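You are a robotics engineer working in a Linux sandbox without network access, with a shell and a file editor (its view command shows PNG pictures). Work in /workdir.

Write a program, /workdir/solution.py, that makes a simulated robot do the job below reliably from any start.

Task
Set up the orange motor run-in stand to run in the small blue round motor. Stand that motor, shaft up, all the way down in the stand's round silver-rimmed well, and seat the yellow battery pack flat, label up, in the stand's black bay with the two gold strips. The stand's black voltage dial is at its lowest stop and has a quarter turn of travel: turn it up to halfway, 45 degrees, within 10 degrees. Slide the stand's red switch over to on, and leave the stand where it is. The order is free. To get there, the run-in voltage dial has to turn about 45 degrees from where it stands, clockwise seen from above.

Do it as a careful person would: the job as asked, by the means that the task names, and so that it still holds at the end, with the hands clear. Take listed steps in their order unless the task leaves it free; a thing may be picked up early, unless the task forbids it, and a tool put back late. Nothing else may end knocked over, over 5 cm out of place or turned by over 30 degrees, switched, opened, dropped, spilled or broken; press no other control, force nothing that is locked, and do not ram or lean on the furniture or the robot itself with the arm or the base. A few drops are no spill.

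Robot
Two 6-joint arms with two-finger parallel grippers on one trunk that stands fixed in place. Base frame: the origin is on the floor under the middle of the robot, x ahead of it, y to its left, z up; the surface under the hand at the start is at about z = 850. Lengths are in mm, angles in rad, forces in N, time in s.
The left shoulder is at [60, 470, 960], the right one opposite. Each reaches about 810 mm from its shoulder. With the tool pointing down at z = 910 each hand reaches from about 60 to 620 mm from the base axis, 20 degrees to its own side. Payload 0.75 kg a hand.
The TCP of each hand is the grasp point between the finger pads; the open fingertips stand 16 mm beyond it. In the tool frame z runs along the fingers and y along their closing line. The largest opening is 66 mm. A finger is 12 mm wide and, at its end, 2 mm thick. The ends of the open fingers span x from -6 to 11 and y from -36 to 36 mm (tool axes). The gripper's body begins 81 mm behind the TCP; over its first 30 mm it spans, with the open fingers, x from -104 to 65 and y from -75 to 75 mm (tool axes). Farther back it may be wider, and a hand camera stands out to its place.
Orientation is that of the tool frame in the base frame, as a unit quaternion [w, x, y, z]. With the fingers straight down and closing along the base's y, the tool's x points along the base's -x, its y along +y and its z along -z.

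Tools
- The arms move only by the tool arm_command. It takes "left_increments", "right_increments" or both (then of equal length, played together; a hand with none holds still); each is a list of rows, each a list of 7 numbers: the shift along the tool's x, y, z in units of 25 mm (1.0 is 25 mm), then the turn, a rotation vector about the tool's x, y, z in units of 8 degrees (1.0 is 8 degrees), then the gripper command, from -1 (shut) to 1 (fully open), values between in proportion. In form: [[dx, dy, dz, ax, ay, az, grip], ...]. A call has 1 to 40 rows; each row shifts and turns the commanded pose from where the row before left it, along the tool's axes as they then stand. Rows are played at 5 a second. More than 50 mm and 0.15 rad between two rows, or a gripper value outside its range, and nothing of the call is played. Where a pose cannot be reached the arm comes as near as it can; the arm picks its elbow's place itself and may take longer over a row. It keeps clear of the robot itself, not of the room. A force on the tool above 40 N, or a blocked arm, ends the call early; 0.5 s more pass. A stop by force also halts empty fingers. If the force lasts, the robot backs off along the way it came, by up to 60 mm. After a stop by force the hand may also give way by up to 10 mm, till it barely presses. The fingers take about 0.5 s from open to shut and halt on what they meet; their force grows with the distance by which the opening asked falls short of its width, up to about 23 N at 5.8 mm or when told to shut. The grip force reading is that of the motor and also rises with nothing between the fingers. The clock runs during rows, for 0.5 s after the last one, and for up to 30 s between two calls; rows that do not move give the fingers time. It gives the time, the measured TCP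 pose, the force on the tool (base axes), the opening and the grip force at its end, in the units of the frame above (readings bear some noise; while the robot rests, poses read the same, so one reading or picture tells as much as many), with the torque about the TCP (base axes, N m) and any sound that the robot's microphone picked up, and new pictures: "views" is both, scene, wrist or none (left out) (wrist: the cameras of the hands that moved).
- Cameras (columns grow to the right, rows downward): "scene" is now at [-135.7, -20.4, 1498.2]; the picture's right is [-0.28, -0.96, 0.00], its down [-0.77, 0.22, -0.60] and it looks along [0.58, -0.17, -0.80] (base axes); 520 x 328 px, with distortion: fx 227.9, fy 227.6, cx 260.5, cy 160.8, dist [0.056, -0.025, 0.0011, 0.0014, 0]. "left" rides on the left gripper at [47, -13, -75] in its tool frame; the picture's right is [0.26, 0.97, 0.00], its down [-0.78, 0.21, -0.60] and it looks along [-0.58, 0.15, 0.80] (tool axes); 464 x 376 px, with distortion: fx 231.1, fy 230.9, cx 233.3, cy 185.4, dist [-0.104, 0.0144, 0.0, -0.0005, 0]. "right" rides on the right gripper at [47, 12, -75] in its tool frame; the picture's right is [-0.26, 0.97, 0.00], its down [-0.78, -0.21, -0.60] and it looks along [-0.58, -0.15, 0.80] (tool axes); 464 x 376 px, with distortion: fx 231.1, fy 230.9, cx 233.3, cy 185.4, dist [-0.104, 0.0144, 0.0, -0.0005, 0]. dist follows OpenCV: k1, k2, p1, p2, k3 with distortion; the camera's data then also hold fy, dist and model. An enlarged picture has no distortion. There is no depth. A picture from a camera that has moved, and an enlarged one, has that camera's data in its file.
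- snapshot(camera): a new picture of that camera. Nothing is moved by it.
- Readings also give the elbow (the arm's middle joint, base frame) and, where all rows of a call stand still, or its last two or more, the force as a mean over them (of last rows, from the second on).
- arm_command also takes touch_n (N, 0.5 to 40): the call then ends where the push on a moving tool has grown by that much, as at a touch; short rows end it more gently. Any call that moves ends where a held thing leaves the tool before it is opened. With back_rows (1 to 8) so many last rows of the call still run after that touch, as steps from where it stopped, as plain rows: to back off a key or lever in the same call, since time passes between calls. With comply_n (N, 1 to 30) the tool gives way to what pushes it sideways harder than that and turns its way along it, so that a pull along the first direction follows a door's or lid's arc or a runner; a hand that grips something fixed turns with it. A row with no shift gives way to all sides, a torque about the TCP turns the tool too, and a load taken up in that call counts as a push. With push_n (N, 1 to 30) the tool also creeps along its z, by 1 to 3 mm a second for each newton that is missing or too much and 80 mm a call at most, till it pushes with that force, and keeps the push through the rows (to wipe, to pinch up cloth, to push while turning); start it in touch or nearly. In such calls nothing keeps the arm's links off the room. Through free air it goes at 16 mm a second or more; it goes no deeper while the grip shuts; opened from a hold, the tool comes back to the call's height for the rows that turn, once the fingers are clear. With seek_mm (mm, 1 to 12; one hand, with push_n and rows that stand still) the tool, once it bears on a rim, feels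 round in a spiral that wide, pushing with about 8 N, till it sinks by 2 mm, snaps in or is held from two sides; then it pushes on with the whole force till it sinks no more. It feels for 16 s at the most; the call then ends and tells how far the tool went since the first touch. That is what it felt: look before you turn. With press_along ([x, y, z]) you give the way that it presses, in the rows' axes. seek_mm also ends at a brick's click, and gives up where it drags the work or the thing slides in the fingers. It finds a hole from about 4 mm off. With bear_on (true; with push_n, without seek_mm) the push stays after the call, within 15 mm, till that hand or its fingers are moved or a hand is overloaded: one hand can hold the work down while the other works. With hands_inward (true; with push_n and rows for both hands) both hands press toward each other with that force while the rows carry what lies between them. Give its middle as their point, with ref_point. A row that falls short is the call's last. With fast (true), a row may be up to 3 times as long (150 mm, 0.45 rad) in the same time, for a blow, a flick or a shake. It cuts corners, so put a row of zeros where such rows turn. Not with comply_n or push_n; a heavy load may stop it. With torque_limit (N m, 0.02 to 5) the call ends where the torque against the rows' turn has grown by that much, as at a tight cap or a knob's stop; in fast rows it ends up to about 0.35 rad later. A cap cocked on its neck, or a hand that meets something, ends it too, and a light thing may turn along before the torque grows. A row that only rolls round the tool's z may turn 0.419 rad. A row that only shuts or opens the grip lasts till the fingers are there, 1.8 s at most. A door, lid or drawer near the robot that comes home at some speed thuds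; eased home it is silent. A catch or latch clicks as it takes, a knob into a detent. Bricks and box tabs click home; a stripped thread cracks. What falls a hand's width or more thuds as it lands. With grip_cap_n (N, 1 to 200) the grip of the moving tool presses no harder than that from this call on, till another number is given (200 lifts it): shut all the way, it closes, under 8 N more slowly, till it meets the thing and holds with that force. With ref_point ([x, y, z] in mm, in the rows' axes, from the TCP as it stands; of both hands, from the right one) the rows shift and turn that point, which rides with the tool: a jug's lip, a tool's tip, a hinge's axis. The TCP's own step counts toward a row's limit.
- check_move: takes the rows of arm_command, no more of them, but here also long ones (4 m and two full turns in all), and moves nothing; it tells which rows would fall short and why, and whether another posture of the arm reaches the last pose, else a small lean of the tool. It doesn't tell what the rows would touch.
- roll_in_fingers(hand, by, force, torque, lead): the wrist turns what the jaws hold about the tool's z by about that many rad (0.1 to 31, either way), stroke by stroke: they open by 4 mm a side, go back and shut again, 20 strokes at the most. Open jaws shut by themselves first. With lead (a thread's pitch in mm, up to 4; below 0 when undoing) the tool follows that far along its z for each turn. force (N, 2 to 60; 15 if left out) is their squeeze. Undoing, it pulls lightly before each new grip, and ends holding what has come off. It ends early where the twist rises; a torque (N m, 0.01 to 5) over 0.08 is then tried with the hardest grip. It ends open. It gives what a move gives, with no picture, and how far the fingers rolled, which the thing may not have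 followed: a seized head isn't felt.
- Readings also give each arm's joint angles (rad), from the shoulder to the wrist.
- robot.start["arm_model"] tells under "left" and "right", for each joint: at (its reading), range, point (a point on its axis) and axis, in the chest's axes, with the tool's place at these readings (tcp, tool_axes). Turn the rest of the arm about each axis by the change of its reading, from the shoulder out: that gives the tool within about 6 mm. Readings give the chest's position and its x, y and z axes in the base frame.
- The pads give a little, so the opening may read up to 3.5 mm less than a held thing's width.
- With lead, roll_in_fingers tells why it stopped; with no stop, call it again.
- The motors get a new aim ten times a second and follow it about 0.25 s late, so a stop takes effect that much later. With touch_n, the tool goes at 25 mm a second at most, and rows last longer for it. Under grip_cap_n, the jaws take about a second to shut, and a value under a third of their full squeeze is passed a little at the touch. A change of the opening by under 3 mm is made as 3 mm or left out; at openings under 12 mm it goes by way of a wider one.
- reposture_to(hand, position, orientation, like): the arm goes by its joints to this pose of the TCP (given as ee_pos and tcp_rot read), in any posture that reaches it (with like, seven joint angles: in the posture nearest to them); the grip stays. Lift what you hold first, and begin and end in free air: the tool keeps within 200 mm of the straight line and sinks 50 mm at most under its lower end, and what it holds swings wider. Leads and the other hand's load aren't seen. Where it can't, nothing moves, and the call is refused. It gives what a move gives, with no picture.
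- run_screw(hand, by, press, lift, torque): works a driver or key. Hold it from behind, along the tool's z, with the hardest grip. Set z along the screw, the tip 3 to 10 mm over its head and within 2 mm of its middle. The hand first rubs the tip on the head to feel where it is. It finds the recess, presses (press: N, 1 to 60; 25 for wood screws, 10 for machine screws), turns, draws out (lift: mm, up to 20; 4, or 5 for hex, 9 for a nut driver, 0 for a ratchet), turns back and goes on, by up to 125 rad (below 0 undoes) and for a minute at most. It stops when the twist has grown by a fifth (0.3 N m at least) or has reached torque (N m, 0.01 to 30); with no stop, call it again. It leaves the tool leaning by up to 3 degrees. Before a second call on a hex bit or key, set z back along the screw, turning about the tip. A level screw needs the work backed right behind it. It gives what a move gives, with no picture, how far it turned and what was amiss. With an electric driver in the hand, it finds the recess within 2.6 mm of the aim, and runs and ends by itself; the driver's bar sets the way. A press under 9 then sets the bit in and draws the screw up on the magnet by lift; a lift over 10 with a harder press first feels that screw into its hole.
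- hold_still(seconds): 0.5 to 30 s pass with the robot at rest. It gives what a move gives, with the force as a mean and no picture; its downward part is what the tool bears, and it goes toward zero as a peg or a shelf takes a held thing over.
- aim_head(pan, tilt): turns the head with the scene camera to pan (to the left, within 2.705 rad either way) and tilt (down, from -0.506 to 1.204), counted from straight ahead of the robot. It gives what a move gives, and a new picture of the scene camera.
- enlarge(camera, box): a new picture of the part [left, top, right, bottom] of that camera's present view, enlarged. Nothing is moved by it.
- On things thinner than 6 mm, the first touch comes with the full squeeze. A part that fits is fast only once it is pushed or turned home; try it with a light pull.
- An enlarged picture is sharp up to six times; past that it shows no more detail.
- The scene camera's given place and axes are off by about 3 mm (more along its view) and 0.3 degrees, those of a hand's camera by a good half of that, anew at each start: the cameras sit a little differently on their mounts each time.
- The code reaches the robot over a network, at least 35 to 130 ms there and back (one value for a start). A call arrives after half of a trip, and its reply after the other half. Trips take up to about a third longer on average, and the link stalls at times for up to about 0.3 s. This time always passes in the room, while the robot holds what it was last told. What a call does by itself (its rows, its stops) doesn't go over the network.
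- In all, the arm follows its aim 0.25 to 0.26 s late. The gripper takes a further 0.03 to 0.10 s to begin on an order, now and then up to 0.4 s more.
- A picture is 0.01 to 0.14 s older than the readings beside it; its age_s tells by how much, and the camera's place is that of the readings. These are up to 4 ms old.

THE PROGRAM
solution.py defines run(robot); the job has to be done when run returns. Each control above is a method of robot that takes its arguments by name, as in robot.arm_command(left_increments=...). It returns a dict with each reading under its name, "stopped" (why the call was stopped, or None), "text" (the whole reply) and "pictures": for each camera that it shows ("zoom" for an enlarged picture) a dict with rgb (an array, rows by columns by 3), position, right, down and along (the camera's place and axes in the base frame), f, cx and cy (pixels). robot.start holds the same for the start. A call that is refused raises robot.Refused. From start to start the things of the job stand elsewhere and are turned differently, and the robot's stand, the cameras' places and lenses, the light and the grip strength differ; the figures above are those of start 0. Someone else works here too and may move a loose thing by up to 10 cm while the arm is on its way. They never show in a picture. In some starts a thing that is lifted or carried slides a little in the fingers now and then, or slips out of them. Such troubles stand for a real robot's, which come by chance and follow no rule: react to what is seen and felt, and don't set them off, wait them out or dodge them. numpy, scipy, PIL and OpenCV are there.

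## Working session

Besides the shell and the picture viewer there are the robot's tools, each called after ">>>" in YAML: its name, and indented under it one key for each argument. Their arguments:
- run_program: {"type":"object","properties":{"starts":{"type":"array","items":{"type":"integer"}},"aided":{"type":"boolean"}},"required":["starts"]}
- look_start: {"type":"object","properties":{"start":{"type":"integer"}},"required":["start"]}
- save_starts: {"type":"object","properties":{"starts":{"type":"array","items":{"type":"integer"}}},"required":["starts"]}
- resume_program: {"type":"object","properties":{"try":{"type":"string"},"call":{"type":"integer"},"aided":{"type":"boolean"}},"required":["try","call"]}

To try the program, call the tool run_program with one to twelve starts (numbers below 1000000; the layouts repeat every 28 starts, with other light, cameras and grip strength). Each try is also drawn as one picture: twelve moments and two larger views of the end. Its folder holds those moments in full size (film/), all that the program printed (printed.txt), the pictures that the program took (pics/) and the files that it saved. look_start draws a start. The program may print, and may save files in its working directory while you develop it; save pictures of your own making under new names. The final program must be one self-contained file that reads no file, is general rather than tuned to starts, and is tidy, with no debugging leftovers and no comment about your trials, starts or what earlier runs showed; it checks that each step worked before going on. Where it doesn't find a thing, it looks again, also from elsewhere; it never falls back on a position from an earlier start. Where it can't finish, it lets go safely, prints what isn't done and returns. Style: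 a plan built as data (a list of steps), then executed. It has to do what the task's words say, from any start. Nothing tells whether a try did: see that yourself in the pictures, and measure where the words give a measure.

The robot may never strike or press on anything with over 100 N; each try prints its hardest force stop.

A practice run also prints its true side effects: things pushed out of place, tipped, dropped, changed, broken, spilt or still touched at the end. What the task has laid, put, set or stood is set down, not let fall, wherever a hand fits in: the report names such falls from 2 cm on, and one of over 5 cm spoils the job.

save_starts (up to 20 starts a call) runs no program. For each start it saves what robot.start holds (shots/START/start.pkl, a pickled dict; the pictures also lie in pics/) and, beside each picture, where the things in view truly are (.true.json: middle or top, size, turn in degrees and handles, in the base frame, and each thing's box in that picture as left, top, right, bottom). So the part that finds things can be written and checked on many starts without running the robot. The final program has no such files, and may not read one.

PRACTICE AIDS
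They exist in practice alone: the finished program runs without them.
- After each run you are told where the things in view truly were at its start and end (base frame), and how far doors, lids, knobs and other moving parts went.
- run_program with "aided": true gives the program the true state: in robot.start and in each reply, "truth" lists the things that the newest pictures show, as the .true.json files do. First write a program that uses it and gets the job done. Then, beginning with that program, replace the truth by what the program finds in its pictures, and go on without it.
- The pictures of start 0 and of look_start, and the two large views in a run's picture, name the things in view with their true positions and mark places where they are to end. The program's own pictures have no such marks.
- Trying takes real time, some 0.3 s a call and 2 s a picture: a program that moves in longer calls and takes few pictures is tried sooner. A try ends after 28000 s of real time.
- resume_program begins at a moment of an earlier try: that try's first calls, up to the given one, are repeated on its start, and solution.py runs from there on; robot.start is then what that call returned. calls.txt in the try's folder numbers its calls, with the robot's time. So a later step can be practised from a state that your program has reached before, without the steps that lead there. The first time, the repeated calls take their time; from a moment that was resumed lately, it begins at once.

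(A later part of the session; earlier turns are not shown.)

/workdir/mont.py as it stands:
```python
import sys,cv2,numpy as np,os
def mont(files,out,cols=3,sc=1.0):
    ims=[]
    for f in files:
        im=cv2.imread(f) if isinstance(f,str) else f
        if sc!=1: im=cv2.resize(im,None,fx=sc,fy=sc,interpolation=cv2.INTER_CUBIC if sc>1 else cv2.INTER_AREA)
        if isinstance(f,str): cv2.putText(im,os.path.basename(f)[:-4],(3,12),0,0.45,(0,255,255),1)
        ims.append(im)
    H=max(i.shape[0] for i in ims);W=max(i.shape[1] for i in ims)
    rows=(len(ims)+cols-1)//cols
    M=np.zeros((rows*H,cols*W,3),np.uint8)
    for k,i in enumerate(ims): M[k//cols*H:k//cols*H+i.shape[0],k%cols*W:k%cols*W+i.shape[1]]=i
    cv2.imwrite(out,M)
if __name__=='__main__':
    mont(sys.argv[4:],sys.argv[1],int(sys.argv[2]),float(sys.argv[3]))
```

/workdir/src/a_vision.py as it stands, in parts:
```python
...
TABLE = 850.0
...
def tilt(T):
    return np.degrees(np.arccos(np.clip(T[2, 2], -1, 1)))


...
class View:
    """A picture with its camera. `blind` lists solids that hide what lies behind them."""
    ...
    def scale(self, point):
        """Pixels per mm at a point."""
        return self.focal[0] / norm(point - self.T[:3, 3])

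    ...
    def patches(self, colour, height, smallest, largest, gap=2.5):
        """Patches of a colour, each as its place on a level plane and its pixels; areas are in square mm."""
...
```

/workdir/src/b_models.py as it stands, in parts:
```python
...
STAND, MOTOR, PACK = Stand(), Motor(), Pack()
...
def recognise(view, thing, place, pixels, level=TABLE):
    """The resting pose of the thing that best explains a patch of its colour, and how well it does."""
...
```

```bash
cd /workdir; cat src/a_vision.py src/b_models.py > lib.py; cat > t1.py <<'E'
import pickle,glob,time
from lib import *
from mont import mont
np.set_printoptions(precision=1,suppress=True,linewidth=200)
ims=[]
for f in sorted(glob.glob('runs/008*/log.pkl')):
    L=pickle.load(open(f,'rb')); v=View(L['scene']); print(f,(v.gains*100))
    print('  orange',[(p[:2],len(x)) for p,x in v.patches('orange',TABLE+26,6000,30000)])
    for th in (MOTOR,PACK):
        for t in L['tiles']:
            z=View(t,v.gains)
            for p,x in z.patches(th.colour,TABLE+th.height/2,*th.patch_area):
                if p[0]>720: continue
                t0=time.time(); s,T=recognise(z,th,p,x)
                print('  ',th.name,p[:2],int(len(x)/z.scale(p)**2),'score %.2f'%s,T[:3,3],'tilt %.0f yaw %.0f'%(tilt(T),np.degrees(np.arctan2(T[1,0],T[0,0]))),'%.1fs'%(time.time()-t0))
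    print('   truth',[(t['centre'],t['yaw']) for t,_ in L['close'][:2]])
    ims+=[cv2.resize(t['rgb'][...,::-1],(400,252),interpolation=cv2.INTER_AREA) for t in L['tiles']]
mont(ims,'v/a.png',4,1)
E
python3 t1.py
```

```text
runs/008_start10/log.pkl [ 89.1 103.3 110.3]
  orange [(array([935.9, 272.4]), 415), (array([379.6, -45.3]), 885)]
   motor [ 598.  -138.5] 53 score 0.08 [ 599.3 -124.   862. ] tilt 90 yaw -80 0.0s
   motor [165.7 -72.9] 52 score 0.09 [164.7 -88.6 862. ] tilt 90 yaw 80 0.0s
   motor [165.8 -93.7] 132 score 0.19 [179.3 -84.3 862. ] tilt 90 yaw -140 0.0s
   motor [ 598.3 -138.5] 48 score 0.07 [ 610.3 -136.6  862. ] tilt 90 yaw -160 0.0s
   motor [ 290.  -165.9] 259 score 0.48 [ 300.2 -172.5  862. ] tilt 90 yaw -178 0.0s
   motor [165.5 -72.3] 66 score 0.11 [164.4 -88.  862. ] tilt 90 yaw 80 0.0s
   motor [ 165.8 -120.7] 481 score 0.13 [ 182. -116.  862.] tilt 90 yaw -160 0.0s
   motor [ 165.1 -327.2] 66 score 0.10 [ 174.5 -315.6  862. ] tilt 90 yaw -120 0.0s
   battery pack [427.3  12.4] 258 score 0.34 [423.2  18.5 874. ] tilt 90 yaw 39 0.2s
   battery pack [428.2  -2.1] 251 score 0.43 [423.8 -18.2 874. ] tilt 90 yaw 170 0.3s
   battery pack [414.8 187.2] 542 score 0.65 [415.  196.1 850. ] tilt 0 yaw -179 0.3s
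   battery pack [371.5 -98.1] 545 score 0.33 [372.7 -97.5 850. ] tilt 0 yaw -180 0.3s
   battery pack [366.9  -0.2] 651 score 0.40 [373.2   3.9 850. ] tilt 0 yaw -1 0.3s
   battery pack [459.3 -37.7] 230 score 0.42 [444.4 -30.1 874. ] tilt 90 yaw -93 0.3s
   battery pack [427.6  12.5] 261 score 0.34 [436.3   8.3 874.1] tilt 90 yaw -146 0.2s
   battery pack [428.   -2.1] 244 score 0.46 [426.7 -18.2 874. ] tilt 90 yaw 171 0.3s
   battery pack [371.4 -56. ] 1471 score 0.29 [357.9 -52.7 865. ] tilt 90 yaw -147 0.2s
   truth [([300.0, -177.0, 866.0], -13.0), ([417.0, 191.0, 858.0], -180.0)]
runs/008_start2/log.pkl [ 99.6 102.1  99. ]
  orange [(array([935.3, 266. ]), 473), (array([378.5, -50. ]), 1077), (array([171.5,  95. ]), 2892)]
   motor [ 639.6 -141.9] 274 score 0.13 [ 641.1 -127.5  862. ] tilt 90 yaw -80 0.0s
   motor [164.9 -74.5] 48 score 0.09 [169.2 -59.6 862. ] tilt 90 yaw -100 0.0s
   motor [164.9 -93.6] 52 score 0.10 [174.3 -80.7 862. ] tilt 90 yaw -120 0.0s
   motor [ 628.6 -143.7] 351 score 0.08 [ 641.1 -137.2  862. ] tilt 90 yaw -140 0.1s
   motor [ 292.9 -227.2] 350 score 0.58 [ 302.8 -233.   862. ] tilt 90 yaw -32 0.1s
   motor [ 164.7 -103.4] 81 score 0.08 [180.9 -98.7 862. ] tilt 90 yaw -160 0.0s
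   motor [ 164.8 -253.5] 608 score 0.06 [ 181.  -249.6  862. ] tilt 90 yaw -160 0.0s
   battery pack [427.5   8.6] 243 score 0.49 [427.    7.6 874. ] tilt 90 yaw -172 0.3s
   battery pack [426.8  -5.8] 233 score 0.46 [428.8  -5.2 874.1] tilt 90 yaw -8 0.2s
   battery pack [285.9 -21.4] 476 score 0.73 [287.8 -11.9 850. ] tilt 0 yaw 178 0.2s
   battery pack [427.4   8.5] 235 score 0.32 [436.7   8.9 850. ] tilt 0 yaw 97 0.3s
   battery pack [427.7  -5.8] 242 score 0.38 [414.9  -4.9 865. ] tilt 90 yaw -71 0.2s
   battery pack [286.  -21.8] 484 score 0.73 [287.8 -12.  850. ] tilt 0 yaw 177 0.3s
   truth [([304.0, -233.0, 866.0], 101.0), ([291.0, -13.0, 858.0], 178.0)]
runs/008_start4/log.pkl [ 97.3 101.2 101.6]
  orange [(array([934.4, 209.7]), 703), (array([899. , 401.6]), 550), (array([ 377.6, -101.7]), 1458), (array([171.4,  48.2]), 3959)]
   motor [ 502.2 -119. ] 577 score 0.60 [ 508.7 -100.5  862. ] tilt 90 yaw 122 0.0s
   motor [ 638.8 -196.3] 602 score 0.14 [ 639.9 -212.7  862. ] tilt 90 yaw 80 0.0s
   motor [ 290.3 -259.5] 362 score 0.46 [ 273.4 -243.2  862. ] tilt 90 yaw 133 0.0s
   motor [ 164.8 -129.1] 158 score 0.14 [ 181.  -124.5  862. ] tilt 90 yaw -160 0.0s
   battery pack [612.  465.1] 223 score 0.26 [613.3 460.7 849.9] tilt 0 yaw 136 0.3s
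   battery pack [425.4 -48.1] 233 score 0.44 [414.  -45.7 865. ] tilt 90 yaw -119 0.2s
   battery pack [425.4 -62.4] 240 score 0.44 [414.1 -63.  865. ] tilt 90 yaw -58 0.3s
   battery pack [329.4 181.9] 816 score 0.89 [337.5 180.6 850.1] tilt 0 yaw 55 0.3s
   battery pack [425.5 -47.9] 249 score 0.44 [427.3 -46.9 874. ] tilt 90 yaw -10 0.3s
   battery pack [426.3 -62.4] 233 score 0.43 [414.1 -63.1 865. ] tilt 90 yaw 63 0.3s
   truth [([301.0, -261.0, 866.0], 135.0), ([342.0, 185.0, 858.0], 54.0)]
runs/008_start5/log.pkl [ 98.6 100.  101.6]
  orange [(array([932. , 265.9]), 489), (array([374.4, -52.3]), 1053), (array([169.7, 117.2]), 2959)]
   motor [163.5 -86. ] 69 score 0.08 [179.7 -81.1 862. ] tilt 90 yaw -160 0.0s
   motor [ 593.6 -145.8] 63 score 0.09 [ 573.4 -155.1  862. ] tilt 90 yaw 20 0.0s
   motor [ 320.8 -154.4] 198 score 0.45 [ 299.9 -143.1  862. ] tilt 90 yaw 161 0.0s
   battery pack [453.7 -52.1] 361 score 0.33 [442.2 -51.2 874. ] tilt 90 yaw -89 0.2s
   battery pack [425.9   7.6] 246 score 0.44 [424.5   9.1 874. ] tilt 90 yaw 6 0.2s
   battery pack [425.1  -7. ] 217 score 0.46 [412.8   8.5 865. ] tilt 90 yaw -77 0.3s
   battery pack [367.3 -13.9] 514 score 0.26 [361.   -6.9 864.9] tilt 90 yaw -6 0.2s
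   battery pack [359.3 -81.5] 220 score 0.27 [367.7 -79.1 850. ] tilt 0 yaw 81 0.3s
   battery pack [258.4 109.4] 326 score 0.41 [253.9 109.6 874. ] tilt 90 yaw -48 0.3s
   battery pack [454.  -52.7] 325 score 0.36 [469.2 -52.  850.1] tilt 0 yaw 179 0.3s
   battery pack [425.7   7.7] 243 score 0.44 [405.4   9.9 865. ] tilt 90 yaw 82 0.2s
   battery pack [425.5  -6.9] 216 score 0.43 [422.5 -23.5 874. ] tilt 90 yaw 170 0.2s
   battery pack [ 370.6 -100.1] 557 score 0.34 [ 369.6 -103.   850. ] tilt 0 yaw -179 0.2s
   battery pack [367.2 -14.8] 525 score 0.29 [360.8  -1.8 865. ] tilt 90 yaw 28 0.3s
   truth [([334.0, -161.0, 866.0], -71.0), ([273.0, 117.0, 858.0], 44.0)]
runs/008_start6/log.pkl [101.4 101.5  96.7]
  orange [(array([1004.6,  273.8]), 537), (array([957.6, 457.8]), 347), (array([427.2, -52.2]), 905)]
   motor [ 646.  -142.4] 78 score 0.12 [ 647.6 -128.   862. ] tilt 90 yaw -80 0.0s
   motor [ 646.4 -146.3] 137 score 0.18 [ 658.2 -144.6  862. ] tilt 90 yaw -160 0.0s
   motor [ 648.3 -192.5] 169 score 0.21 [ 624.7 -183.2  862. ] tilt 90 yaw -20 0.0s
   motor [ 433.1 -167.7] 368 score 0.41 [ 441.8 -170.   850. ] tilt 0 yaw 0 0.0s
   battery pack [442.2 212.9] 242 score 0.48 [450.8 217.8 850. ] tilt 0 yaw 112 0.2s
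   battery pack [506.  -54.4] 483 score 0.46 [519.9 -58.4 850.1] tilt 0 yaw 2 0.2s
   truth [([446.0, -175.0, 866.0], 113.0), ([423.0, 202.0, 858.0], -62.0)]
runs/008_start7/log.pkl [ 96.4 101.8 101.9]
  orange [(array([1199.2, 1581.2]), 264), (array([980.1, 311.9]), 314), (array([427.6,   0.9]), 478), (array([104.3, 748.4]), 281)]
   motor [647.7 -93.5] 68 score 0.09 [658.2 -98.6 862. ] tilt 90 yaw 140 0.0s
   motor [176.3 -43.4] 172 score 0.16 [185.7 -30.2 862. ] tilt 90 yaw -120 0.0s
   motor [179.  -29.9] 42 score 0.15 [187.9 -50.2 862. ] tilt 90 yaw 97 0.0s
   motor [649.4 -93.6] 68 score 0.09 [ 629.  -103.5  862. ] tilt 90 yaw 20 0.0s
   motor [ 415.1 -208.7] 216 score 0.24 [ 390.9 -202.1  861.9] tilt 90 yaw 133 0.0s
   motor [ 179.1 -268.2] 103 score 0.25 [ 157.6 -265.8  862. ] tilt 90 yaw 179 0.1s
   motor [176.1 -30.7] 57 score 0.06 [185.6 -17.4 862. ] tilt 90 yaw -120 0.0s
   motor [175.5 -44.3] 112 score 0.12 [185. -58. 862.] tilt 90 yaw 120 0.0s
   battery pack [445.2 -15.8] 1507 score 0.28 [435.5 -18.8 865. ] tilt 90 yaw -90 0.2s
   battery pack [415.1 244.9] 322 score 0.51 [409.  253.3 849.9] tilt 0 yaw -130 0.2s
   battery pack [244.3 425. ] 261 score 0.17 [243.8 419.4 865. ] tilt 90 yaw -105 0.3s
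   battery pack [244.5 184.7] 383 score 0.25 [243.8 185.2 865. ] tilt 90 yaw -178 0.2s
   battery pack [482.8  59.7] 200 score 0.44 [476.5  42.9 874. ] tilt 90 yaw 178 0.2s
   battery pack [439.3 -11.7] 1688 score 0.26 [446.9 -11.9 867.1] tilt 180 yaw 22 0.2s
   truth [([425.0, -212.0, 866.0], -143.0), ([409.0, 253.0, 858.0], -130.0)]
```

View /workdir/v/a.png

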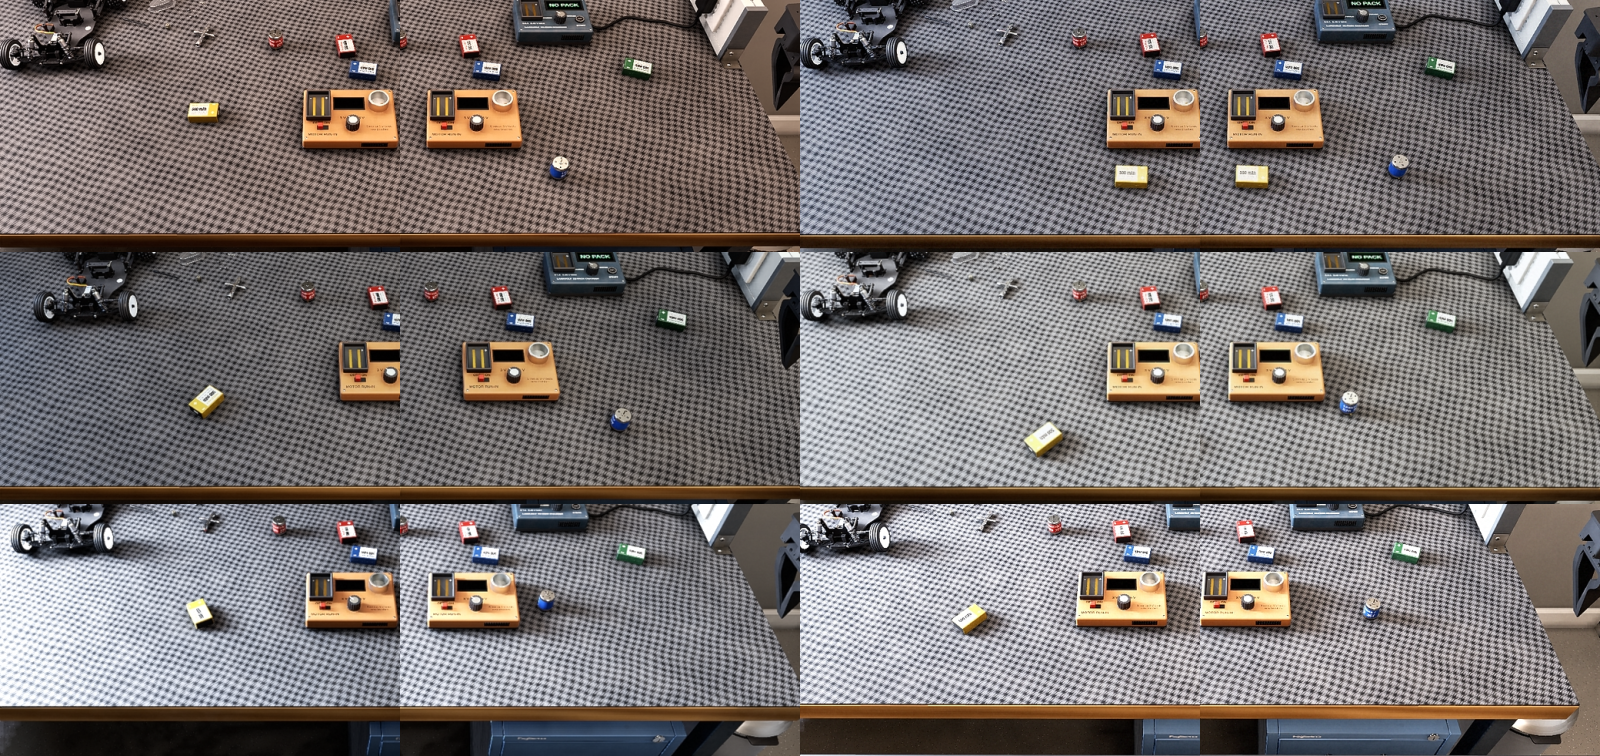

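```bash
cd /workdir && ls && cat src/a_vision.py
```

```text
ba.py
cal.py
cal2.py
kin.py
lib.py
mont.py
pics
res.pkl
runs
shots
solution.py
src
start0
t1.py
tab.py
v
vis.py
"""Sets up the motor run-in stand: motor in the well, pack in the bay, dial to halfway, switch on.

The head camera finds the things. The hands are then steered by their own cameras: outline models of the
stand, the motor and the pack are laid on each picture, so that the arm's own errors drop out.
Poses are 4 x 4 matrices, lengths are in mm, and angles are in degrees except those of the joints.
"""
from collections import namedtuple

import cv2
import numpy as np
from scipy.ndimage import map_coordinates
from scipy.spatial.transform import Rotation

TABLE = 850.0


class Trouble(Exception):
    """A step did not work out; it can be tried again."""


# ---------------------------------------------------------------- geometry

inv = np.linalg.inv
norm = np.linalg.norm


def pose(rotation=None, position=(0, 0, 0)):
    T = np.eye(4)
    T[:3, :3] = np.eye(3) if rotation is None else rotation
    T[:3, 3] = position
    return T


def shift(x=0.0, y=0.0, z=0.0):
    return pose(None, (x, y, z))


def about(axis, radians):
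    return cv2.Rodrigues(np.asarray(axis, float) * radians)[0]


def turn(axis, degrees):
    return pose(about(np.eye(3)["xyz".index(axis)], np.radians(degrees)))


def rotation_vector(matrix):
    return Rotation.from_matrix(matrix[:3, :3]).as_rotvec()


def apply(T, points):
    return np.asarray(points, float) @ T[:3, :3].T + T[:3, 3]


def nudge(T, step):
    return pose(about(step[3:], 1) @ T[:3, :3], T[:3, 3] + step[:3])


def angle_between(u, v):
    return np.arctan2(norm(np.cross(u, v)), u @ v)


def angle_about(axis, u, v):
    return np.arctan2(axis @ np.cross(u, v), u @ v - (axis @ u) * (axis @ v))


def tilt(T):
    return np.degrees(np.arccos(np.clip(T[2, 2], -1, 1)))


def spun_like(T, other):
    """T, turned about its own z axis to face the way that the other pose does."""
    return T @ turn("z", np.degrees(angle_about(T[:3, 2], T[:3, 0], other[:3, 0])))


def box(x, y, half_x, half_y, *heights):
    return np.array([(x + i * half_x, y + j * half_y, z) for z in heights for i in (-1, 1) for j in (-1, 1)], float)


def ring(x, y, radius, *heights):
    a = np.linspace(0, 2 * np.pi, 40, endpoint=False)
    return np.vstack([np.c_[x + radius * np.cos(a), y + radius * np.sin(a), np.full(len(a), z)] for z in heights])


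def rounded_box(half_x, half_y, low, high, radius):
    a, e = np.meshgrid(np.radians([0, 30, 60, 90]), np.radians([0, 22, 45, 68, 90]))
    corner = np.c_[half_x - radius + radius * (np.cos(a) * np.cos(e)).ravel(),
                   half_y - radius + radius * (np.sin(a) * np.cos(e)).ravel(),
                   high - radius + radius * np.sin(e).ravel()]
    corner = np.vstack([corner, corner[:4] * [1, 1, 0] + [0, 0, low]])
    return np.vstack([corner * [i, j, 1] for i in (-1, 1) for j in (-1, 1)])


# ---------------------------------------------------------------- pictures

HUES = {"orange": (12, 48, 0.25), "yellow": (40, 70, 0.30), "blue": (205, 250, 0.42), "any": (0, 360, 0.42)}


def white_balance(picture):
    """Gains that make the grey parts of a whole picture grey."""
    rgb = cv2.blur(picture["rgb"], (5, 5)).reshape(-1, 3).astype(np.float32)
    level = rgb.mean(1)
    grey = rgb[(level > 30) & (level < 220) & (np.ptp(rgb, axis=1) < 0.35 * level)]
    if len(grey) < 100:
        return np.ones(3, np.float32)
    return 1 / np.median(grey / grey.mean(1, keepdims=True), 0)


class View:
    """A picture with its camera. `blind` lists solids that hide what lies behind them."""

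    def __init__(self, picture, gains=None, blind=()):
        axes = np.array([picture[k] for k in ("right", "down", "along")]).T
        self.T = pose(Rotation.from_matrix(axes).as_matrix(), picture["position"])
        self.focal = np.array([picture["f"], picture.get("fy", picture["f"])], float)
        self.centre = np.array([picture["cx"], picture["cy"]], float)
        self.dist = np.array(picture.get("dist", np.zeros(5)), float)
        self.size = np.array(picture["rgb"].shape[1::-1])
        self.gains = white_balance(picture) if gains is None else gains
        self.blind = list(blind)
        self.rgb = cv2.GaussianBlur(picture["rgb"].astype(np.float32), (0, 0), 0.7) * self.gains
        r, g, b = np.moveaxis(self.rgb, 2, 0)
        self.channel = {"warm": r - b, "light": (r + g + b) / 3, "blue": 2 * b - r - g, "red": r - g}

    def flat(self, points):
        local = (np.asarray(points, float) - self.T[:3, 3]) @ self.T[:3, :3]
        return local[..., :2] / np.maximum(local[..., 2:], 1.0)

    def project(self, points):
        flat = self.flat(points)
        x, y = flat[..., 0], flat[..., 1]
        k1, k2, p1, p2, k3 = self.dist
        rr = np.minimum(x * x + y * y, 3.0)
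        gain = 1 + rr * (k1 + rr * (k2 + rr * k3))
        bent = np.stack([x * gain + 2 * p1 * x * y + p2 * (rr + 2 * x * x),
                         y * gain + 2 * p2 * x * y + p1 * (rr + 2 * y * y)], -1)
        return bent * self.focal + self.centre

    def on_level(self, pixels, height):
        """Where the rays through the pixels meet a level plane."""
        flat = (np.asarray(pixels, float).reshape(-1, 1, 2) - self.centre) / self.focal
        flat = cv2.undistortPoints(flat, np.eye(3), self.dist)[:, 0]
        rays = np.c_[flat, np.ones(len(flat))] @ self.T[:3, :3].T
        return self.T[:3, 3] + rays * (height - self.T[2, 3]) / np.minimum(rays[:, 2:], -0.02)

    def scale(self, point):
        """Pixels per mm at a point."""
        return self.focal[0] / norm(point - self.T[:3, 3])

    def sample(self, name, pixels):
        return map_coordinates(self.channel[name], [pixels[..., 1], pixels[..., 0]], order=1, mode="nearest")

    def shows(self, pixels, margin=3):
        return ((pixels >= margin) & (pixels <= self.size - 1 - margin)).all(-1)

    def outline(self, solid):
        """Those of a convex solid's points that make up its outline, in order."""
        return solid[cv2.convexHull(self.flat(solid).astype(np.float32) * 1000, returnPoints=False)[:, 0]]

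    def depth_inside(self, solid, points):
        """How many pixels inside a solid's outline the points appear (negative: outside)."""
        corners = self.flat(self.outline(solid))
        sides = np.roll(corners, -1, 0) - corners
        inward = np.c_[-sides[:, 1], sides[:, 0]] / (norm(sides, axis=1)[:, None] + 1e-12)
        return (self.flat(points) @ inward.T - (corners * inward).sum(1)).min(1) * self.focal[0]

    def paint(self, solid, without=()):
        """The mask of a solid's outline, less those of others."""
        mask = np.zeros(self.size[::-1], np.uint8)
        for part, value in [(solid, 1)] + [(part, 0) for part in without]:
            corners = np.clip(self.project(self.outline(part)), -3000, 3000)
            cv2.fillPoly(mask, [np.round(corners * 8).astype(np.int32)], value, shift=3)
        return mask > 0

    def mask(self, colour):
        low, high, saturation = HUES[colour]
        h, s, v = np.moveaxis(cv2.cvtColor(self.rgb, cv2.COLOR_RGB2HSV), 2, 0)
        return (h >= low) & (h <= high) & (s > saturation) & (s * v > 16)

    def patches(self, colour, height, smallest, largest, gap=2.5):
        """Patches of a colour, each as its place on a level plane and its pixels; areas are in square mm."""
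        mask = self.mask(colour).astype(np.uint8)
        middle = self.on_level(self.size / 2, height)[0]
        reach = int(np.clip(round(gap * self.scale(middle)), 1, 8))
        count, labels = cv2.connectedComponents(cv2.dilate(mask, np.ones((reach + 1, reach + 1), np.uint8)))
        labels *= mask
        found = []
        for label in np.nonzero(np.bincount(labels.ravel(), minlength=count)[1:] >= 6)[0] + 1:
            pixels = np.argwhere(labels == label)[:, ::-1]
            place = self.on_level(pixels.mean(0), height)[0]
            if smallest <= len(pixels) / self.scale(place) ** 2 <= largest:
                found.append((place, pixels))
        return found


# The outline of a convex solid that has more (sign 1) or less (sign -1) of a colour than what is round it.
Edge = namedtuple("Edge", "solid colour sign within hidden_by weight", defaults=((), (), 1.0))


def edge_points(view, T, edge, spacing=4.0):
    """Points along the visible part of an outline, with their pixels and outward normals."""
    corners = view.outline(apply(T, edge.solid))
    closed = np.vstack([corners, corners[:1]])
    run = np.r_[0, np.cumsum(norm(np.diff(view.flat(closed), axis=0), axis=1))] * view.focal[0]
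    count = int(np.clip(run[-1] / spacing, 12, 300))
    at = (np.arange(count) + 0.4) * run[-1] / count
    k = np.clip(np.searchsorted(run, at) - 1, 0, len(corners) - 1)
    side = closed[k + 1] - closed[k]
    points = closed[k] + side * ((at - run[k]) / (run[k + 1] - run[k] + 1e-9))[:, None]
    pixels = view.project(points)
    along = view.project(points + side * 0.01) - pixels
    along /= norm(along, axis=1)[:, None] + 1e-12
    keep = view.shows(pixels) & (np.abs(view.flat(points)).max(1) < 1.5)
    for solid in edge.within:
        keep &= view.depth_inside(apply(T, solid), points) > 1.5
    for solid in [apply(T, solid) for solid in edge.hidden_by] + view.blind:
        keep &= view.depth_inside(solid, points) < -2.5
    return points[keep], pixels[keep], np.c_[along[:, 1], -along[:, 0]][keep]


def find_edges(view, T, edges, reach):
    """Searches across the outlines; gives their points, where these were found, normals and weights."""
    steps = np.arange(-reach - 1.5, reach + 1.6, 0.5)
    offsets = steps[2:-2]
    found = []
    for edge in edges:
        points, pixels, normals = edge_points(view, T, edge)
        lines = pixels[:, None] + steps[None, :, None] * normals[:, None]
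        aside = np.c_[-normals[:, 1], normals[:, 0]][:, None]
        profile = sum(view.sample(edge.colour, lines + k * aside) for k in (-1, 0, 1)) / 3
        drop = edge.sign * (profile[:, :-4] - profile[:, 4:])
        best = np.argmax(drop[:, 1:-1] * np.exp(-0.5 * (offsets[1:-1] / (reach + 1)) ** 2), 1) + 1
        rows = np.arange(len(points))
        for _ in range(2):
            best = np.clip(best + np.argmax([drop[rows, best + k] for k in (-1, 0, 1)], 0) - 1, 1, len(offsets) - 2)
        a, b, c = (drop[rows, best + k] for k in (-1, 0, 1))
        offset = offsets[best] + 0.25 * np.clip((a - c) / np.minimum(a - 2 * b + c, -1e-6), -2, 2)
        weight = edge.weight * np.clip((b - 5) / 15, 0, 1) * (b >= np.maximum(a, c))
        found.append((points, pixels + offset[:, None] * normals, normals, weight))
    return [np.concatenate(column) for column in zip(*found)]


def fit(view, guess, edges_from, reaches, loose, start=None):
    """Lays a model's outlines on a picture; gives its pose and the share of the outlines that agree.

    `reaches` are the search widths (pixels) of the passes, `loose` is how far the guess may be off:
    sideways and in height (mm), in tilt and in heading (degrees).
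    """
    T = guess if start is None else start
    prior = 1 / np.square(np.r_[loose[0], loose[0], loose[1], np.radians([loose[2], loose[2], loose[3]])])
    probes = np.diag([0.1] * 3 + [1e-3] * 3)
    for reach in reaches:
        points, pixels, normals, weight = find_edges(view, T, edges_from(apply(inv(T), view.T[:3, 3])), reach)
        if len(points) < 15:
            return T, 0.0
        local = apply(inv(T), points)

        def miss(P):
            return ((view.project(apply(P, local)) - pixels) * normals).sum(1)

        for narrowing in (1.0, 0.5, 0.3):
            error = miss(T)
            slope = np.stack([(miss(nudge(T, d)) - error) / d.sum() for d in probes], 1)
            w = weight / (1 + (error / (narrowing * reach)) ** 2) ** 2
            off = np.r_[T[:3, 3] - guess[:3, 3], rotation_vector(T @ inv(guess))]
            T = nudge(T, -np.linalg.solve(slope.T @ (slope * w[:, None]) + np.diag(prior),
                                          slope.T @ (w * error) + prior * off))
    return T, float(np.mean((np.abs(miss(T)) < 1.5) & (weight > 0.05)))
```

```bash
cd /workdir && cat src/b_models.py && cat t1.py && cat kin.py && cat mont.py && cat solution.py
```

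```text
# ---------------------------------------------------------------- the things

class Stand:
    """Origin: under its middle. x is to the right and y away from someone who reads its lettering."""
    HALF = np.array([75.0, 55.0])
    PLATE, TOP = 26.0, 43.0
    DIAL, SWITCH, TRAVEL = (4.0, -26.0), (-47.0, -28.6), 8.0
    body = rounded_box(75, 54.9, 6.7, PLATE, 4.1)
    display = box(0, 22, 25.85, 13.8, 25.6, 26)
    bay = rounded_box(19.75, 28.75, PLATE, 36.8, 1) + [-50, 14, 0]
    mouth = box(-50, 14, 17, 26, 36.8)
    well = ring(48, 20, 17, PLATE, 41.6)
    dial = ring(*DIAL, 10.8, PLATE, 42.1)
    slot = box(-43, SWITCH[1], 8.95, 4.5, PLATE)
    knob = rounded_box(3.9, 3.7, PLATE, 34, 0.8) + [*SWITCH, 0]
    knob_way = np.vstack([knob, knob + [TRAVEL, 0, 0]])

    def edges(self, eye):
        tall = [self.bay, self.well, self.dial]
        return [Edge(self.body, "warm", 1, (), tall + [self.knob_way]),
                Edge(self.display, "warm", -1, [self.body], tall),
                Edge(self.bay, "warm", -1, [self.body], [self.display, self.dial, self.knob_way, self.slot]),
                Edge(self.dial, "warm", -1, [self.body], [self.display, self.bay, self.well]),
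                Edge(self.well[40:], "warm", -1, [self.body], [self.display, self.dial]),
                Edge(ring(*self.DIAL, 6.7, 42.1), "light", 1),
                Edge(box(-57, 14, 2.1, 20.1, 27.6), "warm", 1, [self.mouth]),
                Edge(box(-43, 14, 2.1, 20.1, 27.6), "warm", 1, [self.mouth])]

    def pointer(self, view, T):
        """The direction of the dial's white pointer, anticlockwise from the stand's x."""
        angles = np.arange(0.0, 360.0, 1.0)
        rays = np.c_[np.cos(np.radians(angles)), np.sin(np.radians(angles)), np.zeros(len(angles))]
        light = sum(view.sample("light", view.project(apply(T, rays * radius + [*self.DIAL, 42.3])))
                    for radius in (8.0, 8.6, 9.2)) / 3
        light -= np.median(light)
        if light.max() < 15:
            raise Trouble("the dial's pointer can't be seen")
        near = np.argmax(light) + np.arange(-10, 11)
        return float(np.average(near, weights=np.maximum(light[near % 360] - light.max() / 2, 0)))

    def slider(self, view, T):
        """How far the red switch stands from off."""
        places = np.arange(-2.0, self.TRAVEL + 2.1, 0.2)
        contrast = []
        for place in places:
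            _, pixels, normals = edge_points(view, T @ shift(place), Edge(self.knob, "red", 1), 2.0)
            drop = view.sample("red", pixels - 1.5 * normals) - view.sample("red", pixels + 1.5 * normals)
            contrast.append(drop.mean() if len(drop) > 8 else 0.0)
        if max(contrast) < 15:
            raise Trouble("the switch can't be seen")
        return float(places[np.argmax(contrast)])


class Motor:
    """Origin: under its middle, with z along the shaft."""
    name, colour, round = "motor", "blue", True
    seat, seat_depth = shift(48, 20, Stand.PLATE), 16.0
    height, radius, grip_above = 31.0, 12.0, 18.0
    patch_area = (40, 620)
    solid = ring(0, 0, 12, 0, height)
    sleeve = ring(0, 0, 12.1, 8.0, 26.0)
    head = ring(0, 0, 12.1, 26.0, height)
    foot = ring(0, 0, 12.1, 0, 8.0)
    shaft = ring(0, 0, 3, height, 42)
    rests = [np.eye(4)] + [turn("z", a) @ shift(-15, 0, 12) @ turn("y", 90) for a in range(0, 360, 20)]

    def coloured(self, eye):
        """The solid that shows the thing's colour from there, and those that cover some of it."""
        return self.sleeve, [self.head] if eye[2] > 26 else [self.foot] if eye[2] < 8 else []

    def edges(self, eye):
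        sleeve, covers = self.coloured(eye)
        return [Edge(sleeve, "blue", 1, (), covers)] + [Edge(cover, "blue", -1, [sleeve]) for cover in covers]

    def fine_edges(self, eye):
        if eye[2] < self.height + 0.25 * norm(eye):
            return self.edges(eye)
        holes = [ring(0, s * 7.5, 1.8, self.height) for s in (-1, 1)]
        holes += [ring(s * 8.55, 0, 1.2, self.height) for s in (-1, 1)]
        return (self.edges(eye) + [Edge(hole, "light", -1, (), [self.shaft]) for hole in holes]
                + [Edge(ring(0, 0, 11.35, self.height), "light", 1, (), [self.shaft], 0.1)])

    def refine(self, view, guess, T, loose):
        """A closer fit that uses the holes in the top as well."""
        angles = np.arange(0, 180, 2)
        holes = [apply(T @ turn("z", a), [(8.55, 0, self.height), (-8.55, 0, self.height)]) for a in angles]
        spin = turn("z", angles[np.argmin(view.sample("light", view.project(holes)).sum(1))])
        T, _ = fit(view, guess @ spin, self.fine_edges, (6, 4, 3), (*loose[:3], 20), T @ spin)
        return spun_like(T, guess)


class Pack:
    """Origin: under its middle, with z out of the label and y towards the terminal end."""
    name, colour, round = "battery pack", "yellow", False
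    seat, seat_depth = shift(-50, 14, 28), 9.0
    height, radius, grip_above = 17.0, 28.0, 8.0
    patch_area = (200, 2200)
    solid = rounded_box(15, 24.2, 0.5, height, 1.5)
    label = box(0, -6.5, 13.2, 15.5, height)
    end = np.array([(x, 24.2, z) for x in (-13.55, 13.55) for z in (1.5, 15)])
    rests = [turn("z", a) @ rest for a in range(0, 360, 15) for rest in (
        np.eye(4), shift(z=17) @ turn("y", 180),
        shift(-8.5, 0, 15) @ turn("y", 90), shift(8.5, 0, 15) @ turn("y", -90),
        shift(0, 8.5, 24) @ turn("x", 90), shift(0, -8.5, 24) @ turn("x", -90))]

    def coloured(self, eye):
        return self.solid, [self.label] * int(eye[2] > self.height + 5) + [self.end] * int(eye[1] > 24)

    def edges(self, eye):
        solid, covers = self.coloured(eye)
        return ([Edge(solid, "warm", 1, (), [cover for cover in covers if cover is self.end])]
                + [Edge(cover, "warm", -1, [solid]) for cover in covers])

    def refine(self, view, guess, T, loose):
        return T


STAND, MOTOR, PACK = Stand(), Motor(), Pack()


def painted(view, thing, T):
    solid, covers = thing.coloured(apply(inv(T), view.T[:3, 3]))
    return view.paint(apply(T, solid), [apply(T, cover) for cover in covers])


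def overlap(a, b):
    return (a & b).sum() / max((a | b).sum(), 1)


def patch_mask(view, pixels):
    mask = np.zeros(view.size[::-1], bool)
    mask[pixels[:, 1], pixels[:, 0]] = True
    return mask


def laid_on(view, thing, T, pixels):
    """T, shifted level so that the thing's coloured part is centred on the pixels."""
    for _ in range(2):
        middle = apply(T, (0, 0, thing.height / 2))
        shown = np.argwhere(painted(view, thing, T))[:, ::-1]
        whole = len(shown) and view.shows(shown, 1).all()
        here, there = view.on_level([shown.mean(0) if whole else view.project(middle), pixels.mean(0)], middle[2])
        T = shift(*(there - here)) @ T
    return T


def recognise(view, thing, place, pixels, level=TABLE):
    """The resting pose of the thing that best explains a patch of its colour, and how well it does."""
    patch = patch_mask(view, pixels)
    poses = [laid_on(view, thing, shift(*place[:2], level) @ rest, pixels) for rest in thing.rests]
    poses.sort(key=lambda T: -overlap(painted(view, thing, T), patch))
    upright = [T for T in poses if tilt(T) < 1]
    best = []
    for T in poses[:4] + upright[:2]:
        T, share = fit(view, T, thing.edges, (6, 4, 3), (10, 1, 0.2, 15))
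        best.append(((share + overlap(painted(view, thing, T), patch)) / 2, T))
    return max(best, key=lambda pair: pair[0])
import pickle,glob,time
from lib import *
from mont import mont
np.set_printoptions(precision=1,suppress=True,linewidth=200)
ims=[]
for f in sorted(glob.glob('runs/008*/log.pkl')):
    L=pickle.load(open(f,'rb')); v=View(L['scene']); print(f,(v.gains*100))
    print('  orange',[(p[:2],len(x)) for p,x in v.patches('orange',TABLE+26,6000,30000)])
    for th in (MOTOR,PACK):
        for t in L['tiles']:
            z=View(t,v.gains)
            for p,x in z.patches(th.colour,TABLE+th.height/2,*th.patch_area):
                if p[0]>720: continue
                t0=time.time(); s,T=recognise(z,th,p,x)
                print('  ',th.name,p[:2],int(len(x)/z.scale(p)**2),'score %.2f'%s,T[:3,3],'tilt %.0f yaw %.0f'%(tilt(T),np.degrees(np.arctan2(T[1,0],T[0,0]))),'%.1fs'%(time.time()-t0))
    print('   truth',[(t['centre'],t['yaw']) for t,_ in L['close'][:2]])
    ims+=[cv2.resize(t['rgb'][...,::-1],(400,252),interpolation=cv2.INTER_AREA) for t in L['tiles']]
mont(ims,'v/a.png',4,1)
import numpy as np
from scipy.spatial.transform import Rotation as Rot
def R_of(q): return Rot.from_quat([q[1],q[2],q[3],q[0]]).as_matrix()
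J=[0,1,3,4,5,6]
class Kin:
    def __init__(s,m,chest):
        s.at=np.array(m['at'])[J]; s.p=np.array(m['point'])[J]+chest; s.a=np.array(m['axis'])[J]; s.a/=np.linalg.norm(s.a,axis=1)[:,None]
        s.tcp=np.array(m['tcp'])+chest; s.R=Rot.from_matrix(np.array(m['tool_axes']).T).as_matrix()
    def fk(s,q):
        R=np.eye(3);t=np.zeros(3);ax=[];pt=[]
        for a,p,d in zip(s.a,s.p,q-s.at):
            ax.append(R@a);pt.append(R@p+t)
            r=Rot.from_rotvec(a*d).as_matrix()
            t=t+R@(p-r@p);R=R@r
        P=R@s.tcp+t; ax=np.array(ax)
        return P,R@s.R,np.vstack([np.cross(ax,P-np.array(pt)).T,ax.T])
    def ik(s,P,R,q):
        q=np.array(q,float)
        for i in range(30):
            p,r,Jm=s.fk(q)
            e=np.r_[P-p,Rot.from_matrix(R@r.T).as_rotvec()]
            d=np.linalg.solve(Jm,e); q+=d*min(1,0.3/np.abs(d).max()) if np.abs(d).max()>0 else 0
            if np.abs(d).max()<1e-6: break
        return q
import sys,cv2,numpy as np,os
def mont(files,out,cols=3,sc=1.0):
    ims=[]
    for f in files:
        im=cv2.imread(f) if isinstance(f,str) else f
        if sc!=1: im=cv2.resize(im,None,fx=sc,fy=sc,interpolation=cv2.INTER_CUBIC if sc>1 else cv2.INTER_AREA)
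        if isinstance(f,str): cv2.putText(im,os.path.basename(f)[:-4],(3,12),0,0.45,(0,255,255),1)
        ims.append(im)
    H=max(i.shape[0] for i in ims);W=max(i.shape[1] for i in ims)
    rows=(len(ims)+cols-1)//cols
    M=np.zeros((rows*H,cols*W,3),np.uint8)
    for k,i in enumerate(ims): M[k//cols*H:k//cols*H+i.shape[0],k%cols*W:k%cols*W+i.shape[1]]=i
    cv2.imwrite(out,M)
if __name__=='__main__':
    mont(sys.argv[4:],sys.argv[1],int(sys.argv[2]),float(sys.argv[3]))
import numpy as np, pickle
from scipy.spatial.transform import Rotation as Rot
def R_of(q): return Rot.from_quat([q[1],q[2],q[3],q[0]]).as_matrix()
def rows_to(p0,R0,p1,grip=1,n=12):
    return [list(R0.T@(np.array(p1)-p0)/n/25)+[0,0,0,grip]]*n
def run(robot):
    s=robot.start
    robot.arm_command(**{h+'_increments':rows_to(np.array(s[h+'_ee_pos']),R_of(s[h+'_tcp_rot']),[230,k*400,1100]) for h,k in (('left',1),('right',-1))})
    r=robot.aim_head(pan=0,tilt=0.9)
    p=r['pictures']['scene']; R=np.array([p['right'],p['down'],p['along']]).T
    def px(P):
        c=(np.array(P)-p['position'])@R; return c[:2]/c[2]*p['f']+[p['cx'],p['cy']]
    log=dict(scene=p,truth=r['truth'],tiles=[],close=[])
    for y in (200,-260):
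        u,v=px([380,y,860]); k=p['f']/228
        log['tiles'].append(robot.enlarge(camera='scene',box=[int(u-90*k),int(v-57*k),int(u+90*k),int(v+57*k)])['pictures']['zoom'])
    g=lambda n:[t for t in r['truth'] if t['name']==n]
    for t in g('brushed motor')[:1]+g('battery pack')[:2]+g('motor run-in stand'):
        u,v=px(t['centre'])
        log['close'].append((t,robot.enlarge(camera='scene',box=[int(u-43),int(v-27),int(u+44),int(v+28)])['pictures']['zoom']))
    pickle.dump(log,open('log.pkl','wb'))
```

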